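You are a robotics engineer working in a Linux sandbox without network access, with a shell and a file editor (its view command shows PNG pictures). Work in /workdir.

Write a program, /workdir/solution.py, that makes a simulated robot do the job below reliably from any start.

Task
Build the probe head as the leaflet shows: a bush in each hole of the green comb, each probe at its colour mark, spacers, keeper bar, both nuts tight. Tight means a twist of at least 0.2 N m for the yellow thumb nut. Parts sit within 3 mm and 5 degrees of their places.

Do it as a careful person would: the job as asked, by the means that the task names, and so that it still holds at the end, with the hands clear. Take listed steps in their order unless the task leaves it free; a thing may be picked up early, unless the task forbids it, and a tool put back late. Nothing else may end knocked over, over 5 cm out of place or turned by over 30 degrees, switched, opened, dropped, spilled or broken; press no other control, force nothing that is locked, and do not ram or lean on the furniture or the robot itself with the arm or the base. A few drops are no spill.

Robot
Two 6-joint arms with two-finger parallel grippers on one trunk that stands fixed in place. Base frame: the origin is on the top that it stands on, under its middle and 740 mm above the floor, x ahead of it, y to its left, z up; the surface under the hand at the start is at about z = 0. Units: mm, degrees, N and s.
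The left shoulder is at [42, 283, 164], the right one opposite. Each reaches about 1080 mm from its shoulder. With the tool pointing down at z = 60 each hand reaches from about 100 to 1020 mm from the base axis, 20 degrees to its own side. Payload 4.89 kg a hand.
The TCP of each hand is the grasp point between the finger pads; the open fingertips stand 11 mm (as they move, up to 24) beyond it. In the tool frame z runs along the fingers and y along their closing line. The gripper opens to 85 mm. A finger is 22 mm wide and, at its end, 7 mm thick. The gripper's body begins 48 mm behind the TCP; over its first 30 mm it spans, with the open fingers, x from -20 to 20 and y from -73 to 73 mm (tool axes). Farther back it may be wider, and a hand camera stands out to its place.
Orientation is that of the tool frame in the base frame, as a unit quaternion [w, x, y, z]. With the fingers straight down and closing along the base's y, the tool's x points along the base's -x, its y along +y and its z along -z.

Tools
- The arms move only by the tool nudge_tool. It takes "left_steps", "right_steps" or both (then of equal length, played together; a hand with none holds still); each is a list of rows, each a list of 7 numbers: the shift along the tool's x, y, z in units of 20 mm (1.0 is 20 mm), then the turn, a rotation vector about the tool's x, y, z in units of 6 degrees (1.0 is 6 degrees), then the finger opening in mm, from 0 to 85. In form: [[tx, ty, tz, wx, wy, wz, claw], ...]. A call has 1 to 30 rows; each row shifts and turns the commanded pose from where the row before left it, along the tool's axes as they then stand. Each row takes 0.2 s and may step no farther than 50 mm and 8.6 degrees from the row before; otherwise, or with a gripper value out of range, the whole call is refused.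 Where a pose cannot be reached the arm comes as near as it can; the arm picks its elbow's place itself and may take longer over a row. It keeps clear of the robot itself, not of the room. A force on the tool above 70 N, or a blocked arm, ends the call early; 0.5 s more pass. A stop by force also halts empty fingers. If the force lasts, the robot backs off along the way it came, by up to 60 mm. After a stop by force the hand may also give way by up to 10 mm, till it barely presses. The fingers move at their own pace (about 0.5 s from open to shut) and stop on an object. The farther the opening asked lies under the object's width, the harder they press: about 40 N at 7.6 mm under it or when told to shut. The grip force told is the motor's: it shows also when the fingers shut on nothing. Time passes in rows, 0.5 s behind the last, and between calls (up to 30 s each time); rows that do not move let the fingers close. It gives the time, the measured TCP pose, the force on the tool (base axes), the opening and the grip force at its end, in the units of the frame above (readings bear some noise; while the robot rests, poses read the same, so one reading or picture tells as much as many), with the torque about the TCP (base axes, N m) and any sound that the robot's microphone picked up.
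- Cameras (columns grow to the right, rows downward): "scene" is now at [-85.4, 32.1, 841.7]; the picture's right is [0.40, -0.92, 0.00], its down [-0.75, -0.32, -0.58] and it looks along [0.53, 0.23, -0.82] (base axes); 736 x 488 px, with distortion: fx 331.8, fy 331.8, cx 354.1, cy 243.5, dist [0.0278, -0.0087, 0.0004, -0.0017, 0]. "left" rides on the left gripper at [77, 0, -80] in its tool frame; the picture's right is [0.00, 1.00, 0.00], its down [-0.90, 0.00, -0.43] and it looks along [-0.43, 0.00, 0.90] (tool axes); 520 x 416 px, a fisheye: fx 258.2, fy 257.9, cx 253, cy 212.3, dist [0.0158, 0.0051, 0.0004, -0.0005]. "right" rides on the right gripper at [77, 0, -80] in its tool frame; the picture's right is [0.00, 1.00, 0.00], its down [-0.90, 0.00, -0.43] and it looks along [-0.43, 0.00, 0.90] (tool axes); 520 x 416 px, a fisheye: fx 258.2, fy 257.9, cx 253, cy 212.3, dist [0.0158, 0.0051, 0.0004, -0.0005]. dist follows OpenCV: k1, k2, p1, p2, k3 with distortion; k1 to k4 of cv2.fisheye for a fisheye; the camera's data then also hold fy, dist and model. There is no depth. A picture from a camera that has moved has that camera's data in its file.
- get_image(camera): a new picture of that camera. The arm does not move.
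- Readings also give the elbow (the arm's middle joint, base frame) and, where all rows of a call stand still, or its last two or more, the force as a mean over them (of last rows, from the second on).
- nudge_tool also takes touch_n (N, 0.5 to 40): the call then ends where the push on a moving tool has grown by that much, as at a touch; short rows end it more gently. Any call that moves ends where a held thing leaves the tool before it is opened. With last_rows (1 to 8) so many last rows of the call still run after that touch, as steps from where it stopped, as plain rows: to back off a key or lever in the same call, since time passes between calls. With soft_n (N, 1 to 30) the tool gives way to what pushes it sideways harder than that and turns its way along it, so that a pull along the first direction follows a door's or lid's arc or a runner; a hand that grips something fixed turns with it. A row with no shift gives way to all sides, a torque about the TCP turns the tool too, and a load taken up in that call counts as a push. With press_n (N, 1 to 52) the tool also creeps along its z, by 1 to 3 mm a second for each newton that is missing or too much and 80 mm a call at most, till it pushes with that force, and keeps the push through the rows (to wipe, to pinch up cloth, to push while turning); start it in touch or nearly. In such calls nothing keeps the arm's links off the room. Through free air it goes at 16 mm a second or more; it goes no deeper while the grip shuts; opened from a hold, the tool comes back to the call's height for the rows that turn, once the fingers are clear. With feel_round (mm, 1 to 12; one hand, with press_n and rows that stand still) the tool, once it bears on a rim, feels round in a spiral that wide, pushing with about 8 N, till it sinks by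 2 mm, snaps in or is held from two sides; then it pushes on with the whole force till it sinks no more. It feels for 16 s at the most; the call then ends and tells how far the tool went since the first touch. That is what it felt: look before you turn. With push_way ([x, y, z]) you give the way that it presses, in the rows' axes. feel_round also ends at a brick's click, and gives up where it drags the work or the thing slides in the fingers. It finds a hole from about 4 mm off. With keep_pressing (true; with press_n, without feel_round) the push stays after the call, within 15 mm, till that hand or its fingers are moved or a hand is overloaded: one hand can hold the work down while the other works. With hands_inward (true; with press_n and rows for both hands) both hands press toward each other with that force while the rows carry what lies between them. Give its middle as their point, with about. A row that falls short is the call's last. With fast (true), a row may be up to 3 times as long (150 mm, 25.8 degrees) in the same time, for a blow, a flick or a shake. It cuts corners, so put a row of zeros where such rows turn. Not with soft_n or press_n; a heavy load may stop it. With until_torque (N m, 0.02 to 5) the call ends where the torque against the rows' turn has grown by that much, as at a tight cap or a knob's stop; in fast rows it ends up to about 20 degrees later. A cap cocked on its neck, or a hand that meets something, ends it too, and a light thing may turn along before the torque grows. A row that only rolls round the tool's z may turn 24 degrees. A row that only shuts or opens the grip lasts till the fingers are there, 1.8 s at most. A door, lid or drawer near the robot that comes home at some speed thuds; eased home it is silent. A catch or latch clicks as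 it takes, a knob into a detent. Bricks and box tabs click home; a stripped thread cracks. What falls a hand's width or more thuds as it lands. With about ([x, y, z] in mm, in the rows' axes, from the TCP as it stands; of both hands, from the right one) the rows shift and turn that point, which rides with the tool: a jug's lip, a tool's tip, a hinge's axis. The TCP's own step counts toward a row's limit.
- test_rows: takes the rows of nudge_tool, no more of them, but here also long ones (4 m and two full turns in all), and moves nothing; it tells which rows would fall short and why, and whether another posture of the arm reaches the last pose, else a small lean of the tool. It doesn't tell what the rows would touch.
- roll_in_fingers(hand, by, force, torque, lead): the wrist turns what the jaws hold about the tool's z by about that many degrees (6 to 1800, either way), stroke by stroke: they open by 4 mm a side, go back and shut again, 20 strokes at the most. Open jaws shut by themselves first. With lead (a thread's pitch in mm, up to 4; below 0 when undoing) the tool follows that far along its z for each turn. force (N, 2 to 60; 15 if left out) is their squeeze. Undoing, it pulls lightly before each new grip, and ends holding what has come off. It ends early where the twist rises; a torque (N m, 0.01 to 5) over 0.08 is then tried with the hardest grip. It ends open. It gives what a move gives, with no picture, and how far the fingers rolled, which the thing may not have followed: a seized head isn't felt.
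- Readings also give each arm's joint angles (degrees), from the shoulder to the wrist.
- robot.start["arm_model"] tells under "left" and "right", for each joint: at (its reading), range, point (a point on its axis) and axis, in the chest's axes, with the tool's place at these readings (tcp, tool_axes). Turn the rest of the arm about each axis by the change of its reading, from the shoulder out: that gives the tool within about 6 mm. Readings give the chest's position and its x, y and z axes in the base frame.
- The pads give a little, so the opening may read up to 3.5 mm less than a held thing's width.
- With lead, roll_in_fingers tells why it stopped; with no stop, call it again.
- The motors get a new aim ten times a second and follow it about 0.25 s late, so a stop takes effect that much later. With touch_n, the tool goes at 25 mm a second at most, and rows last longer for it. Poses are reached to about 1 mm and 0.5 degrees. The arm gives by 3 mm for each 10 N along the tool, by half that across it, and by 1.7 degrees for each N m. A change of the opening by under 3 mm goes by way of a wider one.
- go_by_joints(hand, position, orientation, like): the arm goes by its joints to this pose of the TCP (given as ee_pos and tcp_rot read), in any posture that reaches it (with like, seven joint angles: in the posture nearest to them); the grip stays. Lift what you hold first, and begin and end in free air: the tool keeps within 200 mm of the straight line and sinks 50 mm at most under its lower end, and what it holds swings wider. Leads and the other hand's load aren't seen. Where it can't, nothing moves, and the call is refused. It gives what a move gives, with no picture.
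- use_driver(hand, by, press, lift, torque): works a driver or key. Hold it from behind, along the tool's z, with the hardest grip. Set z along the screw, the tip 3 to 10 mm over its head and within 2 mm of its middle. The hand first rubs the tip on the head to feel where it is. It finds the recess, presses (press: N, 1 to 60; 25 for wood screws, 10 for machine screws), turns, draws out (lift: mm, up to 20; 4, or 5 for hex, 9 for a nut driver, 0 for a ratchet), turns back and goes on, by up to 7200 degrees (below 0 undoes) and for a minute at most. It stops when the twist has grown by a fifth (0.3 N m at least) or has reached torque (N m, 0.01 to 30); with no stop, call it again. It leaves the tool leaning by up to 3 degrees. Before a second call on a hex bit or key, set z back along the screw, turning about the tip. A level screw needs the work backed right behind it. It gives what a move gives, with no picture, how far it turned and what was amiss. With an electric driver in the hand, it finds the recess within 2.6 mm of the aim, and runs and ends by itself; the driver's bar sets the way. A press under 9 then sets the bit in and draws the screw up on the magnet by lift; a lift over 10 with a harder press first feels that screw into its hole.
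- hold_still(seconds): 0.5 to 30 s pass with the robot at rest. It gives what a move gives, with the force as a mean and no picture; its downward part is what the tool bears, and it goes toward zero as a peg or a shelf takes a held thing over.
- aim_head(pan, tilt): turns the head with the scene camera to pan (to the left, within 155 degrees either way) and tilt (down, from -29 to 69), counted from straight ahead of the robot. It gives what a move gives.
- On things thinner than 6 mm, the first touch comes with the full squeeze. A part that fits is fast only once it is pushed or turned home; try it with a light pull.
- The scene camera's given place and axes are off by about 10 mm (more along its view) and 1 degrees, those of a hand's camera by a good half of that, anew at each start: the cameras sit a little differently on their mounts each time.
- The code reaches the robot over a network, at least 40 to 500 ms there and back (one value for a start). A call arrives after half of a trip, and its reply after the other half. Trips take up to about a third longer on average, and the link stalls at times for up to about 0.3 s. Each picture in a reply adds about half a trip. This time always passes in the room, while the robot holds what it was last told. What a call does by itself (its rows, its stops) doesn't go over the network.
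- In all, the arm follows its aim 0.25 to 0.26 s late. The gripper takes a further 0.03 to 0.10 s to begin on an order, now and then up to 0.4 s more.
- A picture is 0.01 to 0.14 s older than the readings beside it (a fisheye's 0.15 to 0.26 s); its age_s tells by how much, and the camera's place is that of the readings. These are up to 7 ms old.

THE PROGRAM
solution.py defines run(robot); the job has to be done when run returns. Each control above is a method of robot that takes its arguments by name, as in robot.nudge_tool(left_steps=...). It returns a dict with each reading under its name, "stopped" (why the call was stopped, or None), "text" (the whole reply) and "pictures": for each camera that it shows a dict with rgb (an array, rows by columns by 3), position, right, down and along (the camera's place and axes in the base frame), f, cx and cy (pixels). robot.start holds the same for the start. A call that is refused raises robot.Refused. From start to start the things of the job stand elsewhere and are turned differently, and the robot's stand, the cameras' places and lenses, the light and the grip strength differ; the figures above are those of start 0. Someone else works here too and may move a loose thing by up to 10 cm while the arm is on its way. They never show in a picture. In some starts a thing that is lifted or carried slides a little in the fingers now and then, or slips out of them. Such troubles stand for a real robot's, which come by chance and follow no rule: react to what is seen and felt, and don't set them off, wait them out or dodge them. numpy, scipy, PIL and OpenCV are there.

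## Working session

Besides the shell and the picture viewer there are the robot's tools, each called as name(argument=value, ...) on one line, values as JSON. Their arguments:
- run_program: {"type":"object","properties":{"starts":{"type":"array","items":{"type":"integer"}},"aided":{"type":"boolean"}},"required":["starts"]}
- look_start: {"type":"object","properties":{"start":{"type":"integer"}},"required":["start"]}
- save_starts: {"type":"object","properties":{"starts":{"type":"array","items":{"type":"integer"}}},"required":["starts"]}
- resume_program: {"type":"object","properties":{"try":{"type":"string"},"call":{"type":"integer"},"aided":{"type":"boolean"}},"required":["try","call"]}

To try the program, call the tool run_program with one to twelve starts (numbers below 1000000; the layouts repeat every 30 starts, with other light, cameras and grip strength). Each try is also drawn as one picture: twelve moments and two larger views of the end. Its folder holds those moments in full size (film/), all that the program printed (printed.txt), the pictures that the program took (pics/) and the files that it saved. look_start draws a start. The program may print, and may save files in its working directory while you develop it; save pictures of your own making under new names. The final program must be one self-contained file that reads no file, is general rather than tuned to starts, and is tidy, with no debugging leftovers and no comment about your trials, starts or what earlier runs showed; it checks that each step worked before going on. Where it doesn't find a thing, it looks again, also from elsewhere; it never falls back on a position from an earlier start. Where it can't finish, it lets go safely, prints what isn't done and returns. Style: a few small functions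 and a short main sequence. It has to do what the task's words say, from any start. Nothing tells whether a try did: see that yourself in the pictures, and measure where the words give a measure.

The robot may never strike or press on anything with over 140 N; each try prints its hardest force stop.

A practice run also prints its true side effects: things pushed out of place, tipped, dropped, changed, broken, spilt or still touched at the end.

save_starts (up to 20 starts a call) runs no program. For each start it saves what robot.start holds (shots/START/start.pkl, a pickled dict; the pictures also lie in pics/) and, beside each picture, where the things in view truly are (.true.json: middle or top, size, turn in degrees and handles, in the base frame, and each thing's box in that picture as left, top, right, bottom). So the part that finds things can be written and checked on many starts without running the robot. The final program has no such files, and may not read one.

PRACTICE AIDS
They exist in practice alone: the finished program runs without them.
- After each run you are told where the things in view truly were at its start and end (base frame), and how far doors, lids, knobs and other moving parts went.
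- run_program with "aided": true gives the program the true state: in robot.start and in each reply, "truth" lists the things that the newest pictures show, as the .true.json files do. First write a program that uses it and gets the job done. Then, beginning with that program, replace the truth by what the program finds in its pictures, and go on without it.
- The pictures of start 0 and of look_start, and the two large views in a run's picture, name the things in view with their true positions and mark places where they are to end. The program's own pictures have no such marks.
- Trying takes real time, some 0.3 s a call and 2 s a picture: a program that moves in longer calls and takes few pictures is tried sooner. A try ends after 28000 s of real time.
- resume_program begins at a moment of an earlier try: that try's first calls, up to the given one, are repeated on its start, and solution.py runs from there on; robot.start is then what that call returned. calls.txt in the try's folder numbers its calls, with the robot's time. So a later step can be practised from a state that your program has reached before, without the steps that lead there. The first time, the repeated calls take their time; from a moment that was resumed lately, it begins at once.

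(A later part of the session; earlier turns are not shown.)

```bash
cd /workdir; ls; ls dev; wc -l dev/p*.py dev/tail.py; cat dev/build.sh; ls runs | tail -20
```

```text
dev
pics
runs
shots
solution.py
start0
tools_show.py
ba.py
base0.py
build.sh
cam.py
combfit.py
crop.py
data1.py
ed.py
exp.py
f.sh
mont.py
mounts.pkl
off.py
only.py
ortho.py
p1_geom.py
p2_shapes.py
p3_sight.py
p4_arm.py
p5_bench.py
p6_job.py
pr.sh
st.py
state.py
t_cal.py
t_survey.py
tail.py
   76 dev/p1_geom.py
  223 dev/p2_shapes.py
  327 dev/p3_sight.py
  141 dev/p4_arm.py
  233 dev/p5_bench.py
  425 dev/p6_job.py
   88 dev/tail.py
 1513 total
#!/bin/bash
cd /workdir/dev; cat p[0-9]_*.py $@ > ../solution.py; python -m pyflakes ../solution.py 2>/dev/null; python -c "exec(open('../solution.py').read())"; wc -l ../solution.py
013_start15
013_start17
013_start18
013_start3
013_start4
013_start5
013_start6
013_start8
014_start1
014_start30
014_start32
014_start37
014_start39
014_start41
014_start42
014_start45
014_start46
014_start48
014_start49
014_start6
```

```bash
cd /workdir; cat dev/p1_geom.py dev/p2_shapes.py
```

```text
"""Builds the probe head of the leaflet: bushes, probes, spacers, keeper bar and thumb nuts."""
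import contextlib
import copy
import functools
import itertools

import cv2
import numpy as np
from scipy.ndimage import maximum_filter
from scipy.optimize import least_squares
from scipy.spatial.transform import Rotation

inv, norm = np.linalg.inv, np.linalg.norm


class GiveUp(Exception):
    """The job cannot be carried on."""


class Mishap(Exception):
    """A step went wrong; it may be tried again after a fresh look."""


# ---------------------------------------------------------------- frames (4 x 4; mm, degrees)

def frame(pos=(0, 0, 0), turn=(0, 0, 0)):
    pose = np.eye(4)
    pose[:3, :3] = Rotation.from_rotvec(np.radians(turn)).as_matrix()
    pose[:3, 3] = pos
    return pose


def flat(x, y, yaw=0, z=0):
    return frame((x, y, z), (0, 0, yaw))


def raised(pose, by):
    pose = pose.copy()
    pose[2, 3] += by
    return pose


def apply(pose, points):
    return points @ np.swapaxes(pose[..., :3, :3], -1, -2) + pose[..., None, :3, 3]


def bearing(vector):
    return np.degrees(np.arctan2(vector[1], vector[0]))


def along(angle):
    return np.array([np.cos(np.radians(angle)), np.sin(np.radians(angle))])


def wrap(angle):
    return (angle + 180) % 360 - 180


def unit(vectors):
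    return vectors / (norm(vectors, axis=-1, keepdims=True) + 1e-9)


def tool_pose(pos, yaw, pitch=0, lean=0):
    """Fingers down, camera behind them as seen along yaw; pitch swings the fingers forward and lean to the left."""
    return frame(pos, (0, 0, yaw)) @ frame(turn=(lean, 0, 0)) @ frame(turn=(0, 180 - pitch, 0))


def attitude(tool):
    """The tool's yaw, pitch and lean."""
    yaw, level = bearing(tool[:3, 1]) - 90, norm(tool[:2, 1])
    return yaw, bearing((-tool[2, 2] / level, tool[:2, 2] @ along(yaw))), bearing((level, tool[2, 1]))


def first(candidates, test, limit=None):
    return next(filter(test, itertools.islice(candidates, limit)), None)


# ---------------------------------------------------------------- shapes

def box(x, y, bottom, top, half_x, half_y):
    return x, y, bottom, top, half_x, half_y, 0


def rod(x, y, bottom, top, radius):
    return x, y, bottom, top, 0, 0, radius


def ring(x, y, z, radius):
    """Points on a level circle, each followed by its tangent."""
    a = np.linspace(0, 2 * np.pi, int(8 + 1.4 * radius), endpoint=False)
    return np.c_[x + radius * np.cos(a), y + radius * np.sin(a), z + 0 * a, -np.sin(a), np.cos(a), 0 * a]


def border(x, y, z, half_x, half_y):
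    """Points on a level rectangle, each followed by its tangent."""
    def spread(half):
        return np.linspace(-1, 1, int(2 * np.sqrt(half)) - 1)[:, None] * (half - 2.5)
    return np.vstack([[x, y + s * half_y, z, 1, 0, 0] + spread(half_x) * np.eye(6)[0] for s in (-1, 1)] +
                     [[x + s * half_x, y, z, 0, 1, 0] + spread(half_y) * np.eye(6)[1] for s in (-1, 1)])


class Shape:
    """Boxes and upright rods with holes and marks drawn on them, and more solids around them to keep clear of."""

    def __init__(self, solids, drawn=(), around=()):
        self.solids, self.bulk, self.drawn = np.array(solids, float), np.array([*solids, *around], float), drawn
        lines, flanks = list(drawn), [np.zeros((0, 4))]
        for x, y, bottom, top, half_x, half_y, radius in solids:
            if radius:
                lines += [ring(x, y, z, radius) for z in (bottom, top) if radius > 5]
                heights = np.linspace(bottom, top, int((top - bottom) / 3.5) + 3)[1:-1]
                flanks += [[[x, y, z, side * radius] for z in heights for side in (-1, 1)]]
            else:
                lines.append(border(x, y, top, half_x, half_y))
        self.lines, self.flanks = np.vstack(lines), np.vstack(flanks)

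    def plus(self, other, x, z):
        """This shape with another one standing on it, which takes up room and hides edges but adds none."""
        shape, added = copy.copy(self), other.solids + (x, 0, z, z, 0, 0, 0)
        shape.solids, shape.bulk = np.vstack([self.solids, added]), np.vstack([self.bulk, added])
        return shape

    def edges(self, eye):
        """The edge points that an eye sees, and their tangents (all in the shape's own frame)."""
        centre, radius = self.flanks[:, :2], self.flanks[:, 3:]
        toward = eye[:2] - centre
        lean = radius / np.maximum(norm(toward, axis=1, keepdims=True), np.abs(radius))
        rim = centre + radius * (lean * unit(toward) + np.sqrt(1 - lean ** 2) * unit(toward)[:, ::-1] * (-1, 1))
        flanks = np.c_[rim, self.flanks[:, 2], np.tile((0, 0, 1), (len(rim), 1))]
        edges = np.vstack([self.lines, flanks])
        edges = edges[~self.hides(edges[:, :3], eye)]
        return edges[:, :3], edges[:, 3:]

    def hides(self, points, eye, swell=-0.25):
        """Whether the shape stands between each point and the eye."""
        x, y, bottom, top, half_x, half_y, radius = self.solids.T
        half = np.c_[half_x + radius, half_y + radius, (top - bottom) / 2] + swell
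        start, way = points[:, None] - np.c_[x, y, (top + bottom) / 2], (eye - points)[:, None] + 1e-9
        ends = np.stack([(-half - start) / way, (half - start) / way])
        enter, leave = ends.min(0).max(-1).clip(0), ends.max(0).min(-1).clip(None, 1)
        nearest = np.clip(-(start * way)[..., :2].sum(-1) / (way[..., :2] ** 2).sum(-1), enter, leave)
        inside = norm((start + nearest[..., None] * way)[..., :2], axis=-1) < radius + swell
        return ((enter < leave) & (inside | (radius == 0))).any(1)

    def gap(self, points):
        """Distance of each point from the shape; below zero inside it."""
        x, y, bottom, top, half_x, half_y, radius = self.bulk.T
        dx, dy = np.abs(points[:, :1] - x) - half_x, np.abs(points[:, 1:2] - y) - half_y
        sideways = np.hypot(dx.clip(0), dy.clip(0)) + np.maximum(dx, dy).clip(None, 0) - radius
        return np.maximum(sideways, np.maximum(bottom - points[:, 2:], points[:, 2:] - top)).min(1)

    @functools.cache
    def skin(self, step):
        """Points spread over the surface."""
        points = []
        for x, y, bottom, top, half_x, half_y, radius in self.solids:
            half = np.array([half_x + radius, half_y + radius, (top - bottom) / 2])
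            grid = np.stack(np.meshgrid(*[np.linspace(-1, 1, int(2 * h / step) + 2) for h in half]), -1).reshape(-1, 3)
            grid = grid[np.abs(grid).max(1) == 1]
            if radius:
                grid[:, :2] = unit(grid[:, :2]) * np.abs(grid[:, :2]).max(1, keepdims=True)
            points.append(grid * half + (x, y, (top + bottom) / 2))
        return np.vstack(points)


class Gleaming(Shape):
    """A bright rod that lies with its -x side up: it shows a streak where it mirrors the light from above."""

    def edges(self, eye):
        points, tangents = super().edges(eye)
        _, _, bottom, top, _, _, radius = self.solids[0]
        mirror = bearing(unit(eye[:2]) + (-1, 0))
        streak = [(*radius * along(mirror + side), z) for side in (-16, 16) for z in np.linspace(bottom + 2, top - 2, 12)]
        return np.vstack([points, streak]), np.vstack([tangents, np.tile((0, 0, 1), (len(streak), 1))])


class Thing:
    """A shape at a pose; the loose parts also have a kind."""

    def __init__(self, shape, pose, kind=None, score=0):
        self.shape, self.pose, self.kind, self.score = shape, pose, kind, score

    def at(self, pose, score=0):
        return Thing(self.shape, pose, self.kind, score)

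    def gap(self, points):
        return self.shape.gap(apply(inv(self.pose), points))

    def skin(self, step):
        return apply(self.pose, self.shape.skin(step))

    def edges(self, eye):
        points, tangents = self.shape.edges((inv(self.pose) @ (*eye, 1))[:3])
        return apply(self.pose, points), tangents @ self.pose[:3, :3].T

    @property
    def middle(self):
        """The middle of its widest piece."""
        solids = self.shape.solids
        return (self.pose @ (0, 0, solids[solids[:, 5:].sum(1).argmax(), 2:4].mean(), 1))[:3]

    @property
    def is_upright(self):
        return self.pose[2, 2] > 0.995


def fingertip(opening):
    """How far the fingertips stand beyond the TCP."""
    return np.interp(opening, (35, 50, 60, 85), (24, 21, 19, 11))


def hand_shape(opening):
    """The gripper with its camera, in the tool frame."""
    tip, half = fingertip(opening), opening / 2
    fingers = [part for side in (-1, 1) for part in (
        box(0, side * (half + 4), tip - 14, tip, 11, 4),
        box(0, side * (half + 7), tip - 38, tip - 14, 11, 7),
        box(0, side * (half + 16), tip - 56, tip - 38, 15, 16))]
    return Shape(fingers + [box(0, 0, -90, -48, 20, max(half + 32, 66)), rod(0, 0, -200, -70, 40),
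                            box(69, 0, -110, -66, 31, 22), box(-48, 0, -130, -90, 10, 20)])


@functools.cache
def hand_skin(opening):
    return hand_shape(opening).skin(8)


HOLES, STUDS = (-90, -54, -18, 18, 54, 90), (-128, 128)
COMB_TOP, STUD_TOP, MARK_Y = 56, 98, -17.7
COMB = Shape([box(0, 0, 16, COMB_TOP, 146, 22), box(0, 0, 0, 16, 147.2, 49)] +
             [rod(x, 0, COMB_TOP, STUD_TOP, 4) for x in STUDS],
             [ring(x, 0, COMB_TOP, 8.2) for x in HOLES] + [border(x, MARK_Y, COMB_TOP, 7, 3.7) for x in HOLES] +
             [border(0, 0, 16, 146, 22)] + [ring(x, y, 16, 4.5) for x in (-136.5, 136.5) for y in (-38, 38)] +
             [ring(x, 0, z, 4) for x in STUDS for z in (COMB_TOP, STUD_TOP)],
             around=[box(0, 36, 16, 39, 97, 14)])
SOCKETS = [(x, y) for x in (-30, 30) for y in (-60, 0, 60)]
BAR_RESTS = [box(-100, y, 8, 18, 22, 7) for y in (-10, 90)]
LEAD_TRAYS = [box(203, 0, 0, 5, 100, 450), box(224, 0, 5, 9, 100, 450)]
BUSH_RACK = Shape([box(0, 0, 8, 38, 55, 85), box(-40, 40, 0, 8, 100, 150)], [ring(x, y, 38, 8.5) for x, y in SOCKETS],
                  around=BAR_RESTS + LEAD_TRAYS)
LEAFLET = [box(171 + 0.58 * z, 52, z, z + 20, 80, 225) for z in range(0, 280, 20)]
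BIN, WALLS = box(-30, -395, 0, 100, 165, 100), [box(430, 0, 0, 900, 100, 1500), box(0, -605, 0, 900, 1500, 100)]
PROBE_RACK = Shape([box(0, 0, 8, 54, 55, 85), box(-40, -40, 0, 8, 100, 150)], [ring(x, y, 54, 8.5) for x, y in SOCKETS],
                   around=[*LEAFLET, BIN, *WALLS])
SHOULDER = Shape([box(117, 0, 95, 232, 118, 66), rod(0, 0, 0, 232, 95)])
MAST = Thing(Shape([rod(0, 0, 0, 110, 45), rod(0, 0, 110, 160, 62), rod(-35, 0, 160, 800, 45)]), np.eye(4))


class Kind:
    """A sort of part, with z up its axis from the foot, which goes in first.

    It is gripped at the height grip. Its foot meets the comb at the height mouth and ends at the height seat.
    For some of its solids, paint gives two tints between which their colour lies."""

    def __init__(self, name, shape, grip, mouth, seat, paint):
        self.name, self.shape, self.grip, self.mouth, self.seat, self.paint = name, shape, grip, mouth, seat, paint
        self.length, widths = shape.solids[-1, 3], 2 * shape.solids[:, 5:].sum(1)
        self.width, self.foot_width, self.shank = widths.max(), widths[0], shape.solids[widths.argmax(), 2]
        self.head = Shape(shape.solids[widths.argmax():], [line for line in shape.drawn if line[0, 2] > 0])
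        self.least_score = 0.2 if {BRASS, YELLOW} & set(paint.values()) else 0.3

    def seated(self, pose):
        """The part as it shows with its shank in a hole."""
        return Thing(self.head, pose, self)

    def standing(self, floor):
        ways = [frame((0, 0, floor)), frame((0, 0, floor + self.length), (0, 180, 0))]
        return [Thing(self.shape, pose, self) for pose in ways[:2 if self.shank else 1] if self.length < 50]

    def lying(self, floor):
        radius = (self.foot_width if self.shank > self.length / 2 else self.width) / 2
        pose = frame((-self.length / 2, 0, floor + radius), (0, bearing((self.width / 2 - radius, self.shank or 1)), 0))
        shape = Gleaming(self.shape.solids, self.shape.drawn) if self is SPACER else self.shape
        return [Thing(shape, flat(0, 0, yaw) @ pose, self)
                for yaw in range(0, 360 if self.shank else 180, 12 if self.length < 50 else 6)]

    @property
    def rests(self):
        """The poses in which it can rest on the bench, the upright one first."""
        return [np.eye(4)] if self is BAR else [part.pose for part in self.standing(0) + self.lying(0)[:1]]


def tube(bore, *solids):
    return Shape(solids, [ring(0, 0, z, bore) for z in (0, solids[-1][3])])


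CREAM, STEEL = ((-0.03, -0.4, -0.9), (0.35, 0.06, 2)), ((-0.12, -0.13, -1.1), (0.2, 0.2, 1))
RED, BLACK = ((0.4, -0.4, -3), (2.5, 0.5, 0.3)), ((-0.2, -0.3, -3), (0.3, 0.4, -0.45))
YELLOW, BRASS = ((0, -2.5, -1), (0.6, -0.4, 2)), ((0, -1.5, -1.2), (0.5, -0.25, 1))
BUSH = Kind("bush", tube(5, rod(0, 0, 0, 28, 8), rod(0, 0, 28, 38, 12)), 33.5, COMB_TOP, 28, {1: CREAM})
PROBE = Shape([rod(0, 0, 0, 44, 4), rod(0, 0, 44, 58, 8.1), rod(0, 0, 58, 71, 3.2), rod(0, 0, 71, 79, 4)], [ring(0, 0, 0, 4)])
RED_PROBE = Kind("red probe", PROBE, 51, 66, 22, {1: RED, 3: BRASS})
BLACK_PROBE = Kind("black probe", PROBE, 51, 66, 22, {1: BLACK, 3: BRASS})
SPACER = Kind("spacer", tube(4.6, rod(0, 0, 0, 24, 9)), 17, STUD_TOP, COMB_TOP, {0: STEEL})
NUT = Kind("nut", tube(4.2, rod(0, 0, 0, 4, 9), rod(0, 0, 4, 16, 13.8)), 12, STUD_TOP, 88, {1: YELLOW})
BAR = Kind("keeper bar", Shape([box(0, 0, 0, 8, 142, 15)], [ring(x, 0, 8, 5.5) for x in HOLES] +
                               [ring(x, 0, 8, 4.5) for x in STUDS]), 5, STUD_TOP, 80, {})
PLACES = {BUSH: HOLES, RED_PROBE: HOLES, BLACK_PROBE: HOLES, SPACER: STUDS, BAR: (0,), NUT: STUDS}
RACKED = {BUSH_RACK: (BUSH,), PROBE_RACK: (RED_PROBE, BLACK_PROBE)}
```

```bash
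cd /workdir; cat dev/p3_sight.py
```

```text
# ---------------------------------------------------------------- sight

CAMERA = frame((77, 0, -80), (0, -25.5, 0)) @ frame(turn=(0, 0, 90))


def sample(image, pixels, method=cv2.INTER_LINEAR):
    """The image's values at these pixels; zero outside it."""
    count = pixels.size // 2
    grid = np.resize(pixels.astype(np.float32), (count // 256 + 1, 256, 2))
    values = cv2.remap(image, grid, None, method).reshape(-1, *image.shape[2:])
    return values[:count].reshape(*pixels.shape[:-1], *image.shape[2:])


def edge_field(image, noise=None):
    """For each pixel, how clearly a sharp edge runs through it and which way (as a doubled angle); and the noise."""
    smooth = cv2.GaussianBlur(image, None, 0.7)
    dx, dy = (cv2.Sobel(smooth, -1, *order, scale=1 / 8) for order in ((1, 0), (0, 1)))
    field = np.dstack([(dx * dx - dy * dy).sum(2), (2 * dx * dy).sum(2), (dx * dx + dy * dy).sum(2)])
    field = cv2.GaussianBlur(field, None, 0.6)
    slope = np.sqrt(field[..., 2]) + 1e-6
    noise = noise or float(np.percentile(slope[20:250, 80:-80], 25))
    ridge = (slope - cv2.GaussianBlur(slope, None, 2)).clip(0)
    weight = 1.2 * ridge / (ridge + noise) / slope ** 2
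    return cv2.GaussianBlur(field[..., :2] * weight[..., None], None, 0.8), noise


def doubled(normals):
    return np.c_[normals[:, 0] ** 2 - normals[:, 1] ** 2, 2 * normals[:, 0] * normals[:, 1]]


class View:
    """One picture of a hand's fisheye camera."""

    def __init__(self, picture, arm):
        axes = Rotation.from_matrix(np.transpose([picture[key] for key in ("right", "down", "along")]))
        self.arm, self.told = arm, frame(picture["position"], axes.as_rotvec(degrees=True))
        self.focal, self.centre = np.array([picture["f"], picture["fy"]]), np.array([picture["cx"], picture["cy"]])
        self.bend = [*picture["dist"][::-1], 1]
        self.image = np.log(picture["rgb"].astype(np.float32) + 20)
        self.field, self.noise = edge_field(self.image)
        self.fingers = Shape([*hand_shape(arm.width).solids[:6], box(0, 0, -90, -58, 20, 60)])
        self.mask()

    @property
    def tool(self):
        return raised(self.told, self.arm.level) @ inv(CAMERA)

    @property
    def pose(self):
        return raised(self.told, self.arm.level) @ self.arm.mount

    def mask(self, *things):
        """Leaves out the picture's rim and what the fingers and these things cover."""
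        height, width = self.image.shape[:2]
        pixels = np.stack(np.meshgrid(np.arange(1.5, width, 4), np.arange(1.5, height, 4)), -1)
        eye, shut = self.pose[:3, 3], norm(pixels - self.centre, axis=-1) > 1.06 * self.focal[0]
        for thing in (Thing(self.fingers, self.tool), *things):
            local = apply(inv(thing.pose), np.vstack([eye, eye + 400 * self.rays(pixels).reshape(-1, 3)]))
            shut |= thing.shape.hides(local[1:], local[0], swell=1).reshape(shut.shape)
        shut[[0, -1]] = shut[:, [0, -1]] = True
        self.open = cv2.resize((~shut).astype(np.float32), (width, height)).round()
        return self

    def project(self, points):
        local = apply(inv(self.pose), points)
        radius = np.hypot(local[..., 0], local[..., 1]) + 1e-9
        angle = np.arctan2(radius, local[..., 2])
        return local[..., :2] * (angle * np.polyval(self.bend, angle ** 2) / radius)[..., None] * self.focal + self.centre

    def rays(self, pixels):
        offset = (pixels - self.centre) / self.focal
        angle = bent = norm(offset, axis=-1, keepdims=True)
        for _ in range(4):
            angle = bent / np.polyval(self.bend, angle ** 2)
        return np.concatenate([unit(offset) * np.sin(angle), np.cos(angle)], -1) @ self.pose[:3, :3].T

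    def sees(self, point):
        return sample(self.open, self.project(point[None]))[0] == 1

    def outline(self, thing):
        """The thing's edge points as seen from here, their normals in the picture, and how broadside they show."""
        eye = self.pose[:3, 3]
        points, tangents = thing.edges(eye)
        broadside = norm(np.cross(tangents, unit(points - eye)), axis=1)
        return points, unit(self.project(points + tangents / 10) - self.project(points))[:, ::-1] * (-1, 1), broadside

    def agreement(self, thing, shifts):
        """For each shift of the thing and each of its edge points: the picture's support, and how much that counts."""
        points, normals, broadside = self.outline(thing)
        pixels = self.project(points + shifts[:, None])
        weight = sample(self.open, pixels) * broadside ** 2
        return np.array([(sample(self.field, pixels) * doubled(normals)).sum(-1) * weight, weight])

    def misses(self, thing, reach):
        """Edge points, their pixels per mm across the edge, and how far off the picture's edge lies."""
        points, normals, broadside = self.outline(thing)
        pixels, steps = self.project(points), np.arange(-reach - 1, reach + 1.1, 0.5)
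        profile = sample(self.image, pixels[:, None] + normals[:, None] * steps[:, None], cv2.INTER_CUBIC)
        contrast, steps = norm(profile[:, 3:] - profile[:, :-3], axis=2), steps[1:-2] + 0.25
        peak = (contrast[:, 1:-1] >= contrast[:, :-2]) & (contrast[:, 1:-1] >= contrast[:, 2:])
        merit = peak * np.sqrt(contrast[:, 1:-1]) * np.exp(-(steps[1:-1] / reach) ** 2)
        best = merit.argmax(1) + 1
        a, b, c = (contrast[np.arange(len(best)), best + i] for i in (-1, 0, 1))
        miss = steps[best] + 0.25 * (a - c) / np.minimum(a - 2 * b + c, -1e-6)
        slope = np.stack([((self.project(points + e) - pixels) * normals).sum(1) for e in np.eye(3)], 1)
        good = peak.any(1) & (b > 5 * self.noise) & (broadside > 0.5) & (sample(self.open, pixels) == 1)
        return points[good], slope[good], miss[good]


def score(thing, views, shifts=np.zeros((1, 3))):
    """How well the pictures bear the thing out at each shift: near 1 if it is there, near 0 if not."""
    support, count = sum(view.agreement(thing, shifts).sum(-1) for view in views)
    return support / (count + 8)


def shows_all_round(part, views):
    """Whether both flanks and both ends of a part show edges, as far as they are in sight."""
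    sums = np.full((2, 4), [[0.5], [2]])
    for view in views:
        points, tangents = part.shape.edges((inv(part.pose) @ view.pose)[:3, 3])
        sides = np.where(np.abs(tangents[:, 2]) > 0.7, points[:, 1] > 0, 2 + (points[:, 2] > part.kind.length / 2))
        sums += view.agreement(part, np.zeros((1, 3)))[:, 0] @ np.eye(4)[sides]
    return (sums[0] / sums[1]).min() > 0.08


def colour(points, views):
    """The colour at these points against the bench's: red and blue over green, and brightness (logarithms)."""
    values = [np.zeros((1, 3))]
    for view in views:
        pixels = view.project(points)
        values.append(sample(view.image, pixels)[sample(view.open, pixels) == 1] - view.arm.grey)
    red, green, blue = np.vstack(values).T
    return np.median([red - green, blue - green, green], axis=1)


def has_its_colours(part, views):
    for index, (low, high) in part.kind.paint.items():
        _, _, bottom, top, _, _, radius = part.kind.shape.solids[index]
        tint = colour(apply(part.pose, ring(0, 0, (bottom + top) / 2, 0.7 * radius)[:, :3]), views)
        if (tint < low).any() or (tint > high).any():
            return False
    return True


def is_real(part, views):
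    """Whether a fitted part is really there; any straight edges look rather like the flanks of a lying one."""
    is_lying = abs(part.pose[2, 2]) < 0.9
    return (part.score > part.kind.least_score + 0.1 * (not is_lying) and has_its_colours(part, views)
            and (not is_lying or part.kind.shape is PROBE or shows_all_round(part, views)))


def effect(points, slope, axes):
    """How a small motion along and about these axes moves the edge points across their edges."""
    slope = slope @ axes[:3, :3]
    return np.c_[slope, np.radians(np.cross(apply(inv(axes), points), slope))]


def solve(effects, misses, give, gone, tolerance):
    """The motion that best removes the misses, heedless of outliers and held back by the give."""
    step, stiffness = np.zeros(len(give)), 1 / (np.array(give, float) ** 2 + 1e-9)
    for _ in range(8):
        weighted = effects.T / (tolerance ** 2 + (misses - effects @ step) ** 2)
        step = np.linalg.solve(weighted @ effects + np.diag(stiffness), weighted @ misses - stiffness * gone)
    return step


def fit(thing, views, give, reaches=(4, 3, 2, 2), axes=np.eye(4)):
    """The thing, moved until its edges lie on those of the pictures; give tells how freely along and about the axes."""
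    gone = np.zeros(6)
    for reach in reaches:
        axes = frame(thing.middle - axes[:3, 3]) @ axes
        points, slope, misses = map(np.concatenate, zip(*[view.misses(thing, reach) for view in views]))
        step = solve(effect(points, slope, axes), misses, give, gone, reach / 4)
        thing, gone = thing.at(axes @ frame(step[:3], step[3:]) @ inv(axes) @ thing.pose), gone + step
    return thing.at(thing.pose, score(thing, views)[0])


def square(span, step=1):
    """Level shifts on a grid."""
    grid = np.arange(-span, span + 0.1, step)
    return np.array([(x, y, 0) for x in grid for y in grid])


def search(things, views, shifts):
    """The best of the things, each tried at all the shifts."""
    scores = np.array([score(thing, views, shifts) for thing in things])
    best, shift = np.unravel_index(scores.argmax(), scores.shape)
    return things[best].at(frame(shifts[shift]) @ things[best].pose, scores.max())


def follow(thing, views, give, shifts, turns=((0, 0, 0),), axes=np.eye(4)):
    """The thing fitted where it was, or, if that is clearly better, shifted and turned about the axes."""
    pivot = frame(thing.middle - axes[:3, 3]) @ axes
    turned = [thing.at(pivot @ frame(turn=turn) @ inv(pivot) @ thing.pose) for turn in turns]
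    turned = [guess for guess in turned if guess.skin(20)[:, 2].min() > -2] or [thing]
    near, far = (fit(guess, views, give, (3, 2, 2), axes) for guess in (thing, search(turned, views, shifts)))
    return far if far.score > near.score + 0.05 else near


class Survey:
    """Several views laid over one another on level planes, to find things anywhere in an area."""

    def __init__(self, views, corner, far_corner, step=1.25):
        self.views, self.step, self.levels = views, step, {}
        self.grid = np.stack(np.meshgrid(*[np.arange(a, b, step) for a, b in zip(corner, far_corner)]), -1)

    def level(self, z):
        """The views' mean edge field on the plane at this height."""
        if z not in self.levels:
            points = np.dstack([self.grid, np.full(self.grid.shape[:2], z)])
            total, weights = 0, 0.2
            for view in self.views:
                pixels = view.project(points).astype(np.float32)
                steepness = unit(view.pose[:3, 3] - points)[..., 2:].astype(np.float32)
                weight = cv2.remap(view.open, pixels, None, cv2.INTER_LINEAR)[..., None] * steepness.clip(0) ** 3
                field, _ = edge_field(cv2.remap(view.image, pixels, None, cv2.INTER_LINEAR), view.noise)
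                total, weights = total + field * weight, weights + weight
            self.levels[z] = cv2.split(total / weights)
        return self.levels[z]

    def match(self, thing):
        """How well the thing's outline from above fits, lengthwise and crosswise, at each place of the area."""
        points, tangents = thing.edges(np.array([0, 0, 1e5]))
        level = np.percentile(points[np.abs(tangents[:, 2]) < 0.1, 2], 65)
        keep = (np.abs(points[:, 2] - level) < 12) & (np.abs(tangents[:, 2]) < 0.7)
        crosswise, product = np.abs(tangents @ thing.pose[:3, 1]) > 0.7, 1
        for group in (keep & crosswise, keep & ~crosswise):
            cells = (points[group, :2] / self.step).round().astype(int)
            half = np.abs(cells).max()
            kernel = np.zeros((2 * half + 1, 2 * half + 1, 2), np.float32)
            np.add.at(kernel, (cells[:, 1] + half, cells[:, 0] + half), -doubled(unit(tangents[group, :2])) / len(cells))
            product = product * sum(cv2.filter2D(field, -1, part, borderType=cv2.BORDER_CONSTANT)
                                    for field, part in zip(self.level(4 * round(level / 4)), cv2.split(kernel))).clip(0.06)
        return np.sqrt(product)

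    def peaks(self, things, count):
        """The likeliest places for the things (given at the origin, each turned a little more than the last)."""
        matches = np.array([self.match(thing) for thing in things])
        tops = np.argwhere((matches > 0.12) & (matches == maximum_filter(matches, (5, 9, 9), mode="wrap")))
        return [things[i].at(flat(*self.grid[row, column]) @ things[i].pose)
                for i, row, column in tops[np.argsort(-matches[tuple(tops.T)])[:count]]]


LEVEL = (10, 10, 0, 0, 0, 10)


def find_flat(shape, views, area):
    """Finds a large thing that stands on the bench, or None."""
    guesses = Survey(views, *area, 3).peaks([Thing(shape, flat(0, 0, yaw)) for yaw in range(0, 180, 3)], 6)
    best = max((fit(guess.at(guess.pose @ flat(0, 0, yaw)), views, (10, 10, 6, 1, 1, 10), (5, 4, 3, 2, 2))
                for guess in guesses for yaw in (0, 180)), key=lambda guess: guess.score, default=None)
    if best and best.score > 0.45:
        return fit(best.at(flat(*best.pose[:2, 3], bearing(best.pose[:2, 0]))), views, LEVEL)


def find_bar(views, area):
    """Finds the keeper bar, which may lean on something, or None."""
    best, freely = None, functools.partial(fit, give=(20, 10, 20, 8, 8, 10), reaches=(8, 6, 4, 3, 2))
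    for z, view in itertools.product((15, 45, 70), views):
        guesses = Survey([view], *area, 3).peaks([Thing(BAR.shape, flat(0, 0, yaw, z), BAR) for yaw in range(0, 180, 3)], 3)
        for guess, tilt in itertools.product(guesses, (0, -20, 20)):
            bar = freely(freely(guess.at(guess.pose @ frame(turn=(0, tilt, 0))), [view]), views)
            best = bar if bar.score > (best.score if best else 0.4) else best
        if best:
            return fit(search([best], views, np.outer(range(-108, 109, 36), best.pose[:3, 0])), views, (3, 3, 3, 2, 2, 3))


def rests_on(part, fixtures, floor):
    """Whether the part could lie there: beside or on the fixtures, not in or under them."""
    skin, above = part.skin(5), part.middle + np.outer(range(0, 25, 5), (0, 0, 1))
    gap = min(fixture.gap(skin).min() for fixture in fixtures)
    return gap > -4.2 and (floor == 0 or gap < 3) and all(fixture.gap(above).min() > 3 for fixture in fixtures)


def stands_apart(part, others):
    return all(min(other.gap(part.middle[None])[0], part.gap(other.middle[None])[0]) > 3 for other in others)


def fit_loose(part, views, shifts=square(1)):
    """A loose part fitted to the views, in those ways in which it can have shifted and turned where it rests."""
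    axis = part.pose[:3, 2]
    if part.kind is BAR:
        return follow(part, views, (3, 3, 2, 2, 2, 3), shifts, [(0, 0, yaw) for yaw in (-2, 0, 2)])
    if abs(axis[2]) > 0.9:
        return follow(part, views, (3, 3, 0.3, 0, 0, 0), shifts)
    turns = [(0, tilt, yaw) for tilt in (-12, 0, 12) for yaw in range(-10, 11, 5)]
    return follow(part, views, (3, 3, 0.2, 0, 2, 8), shifts, turns, flat(0, 0, bearing(axis)))


def find_parts(survey, seated, kinds, fixtures, floors):
    """The round parts in the survey's area, best seen first: the seated ones that are there, and loose ones of the kinds."""
    def views_of(guess):
        return [view for view in survey.views if view.sees(guess.middle)]

    def is_likely(guess):
        views = views_of(guess)
        return views and has_its_colours(guess, views) and score(guess, views)[0] > 0.12

    guesses, parts = list(filter(is_likely, seated)), []
    for kind, floor in itertools.product(set(kinds) - {BAR}, floors):
        for ways in filter(None, (kind.standing(floor), kind.lying(floor))):
            peaks = (guess for guess in survey.peaks(ways, 300) if rests_on(guess, fixtures, floor))
            guesses += itertools.islice(filter(is_likely, peaks), 12)
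    for part in sorted((fit_loose(guess, views_of(guess)) for guess in guesses), key=lambda part: -part.score):
        if views_of(part) and is_real(part, views_of(part)) and stands_apart(part, parts):
            parts.append(part)
    return parts


def calibrate(arm, comb, views):
    """Works out how the camera sits on the hand from views of the comb; gives the comb, or None if they don't agree."""
    seen, guesses = [], [comb.at(comb.pose @ flat(0, 0, yaw, z)) for yaw in (-4, -2, 0, 2, 4) for z in (-6, 0, 6)]
    for view in views:
        own = fit(search(guesses, [view], square(24, 1.5)), [view], (8, 8, 8, 2, 2, 3), (5, 4, 3, 2, 2))
        points = view.misses(own, 2)[0]
        if own.score > 0.4:
            seen.append((view, apply(inv(own.pose), points), view.project(points)))

    def errors(x):
        arm.mount, arm.level = frame(x[:3], x[3:6]), x[6]
        return np.concatenate([(view.project(apply(comb.pose @ flat(*x[7:]), points)) - pixels).ravel()
                               for view, points, pixels in seen] + [x[:7] / (5, 5, 5, 1, 1, 1, 1)])

    x = least_squares(errors, np.zeros(10), loss="cauchy", f_scale=0.7).x
    if len(seen) >= 4 and np.median(np.abs(errors(x))) < 0.4:
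        return fit(comb.at(comb.pose @ flat(*x[7:])), [view.mask() for view in views], LEVEL, (2, 2))
```

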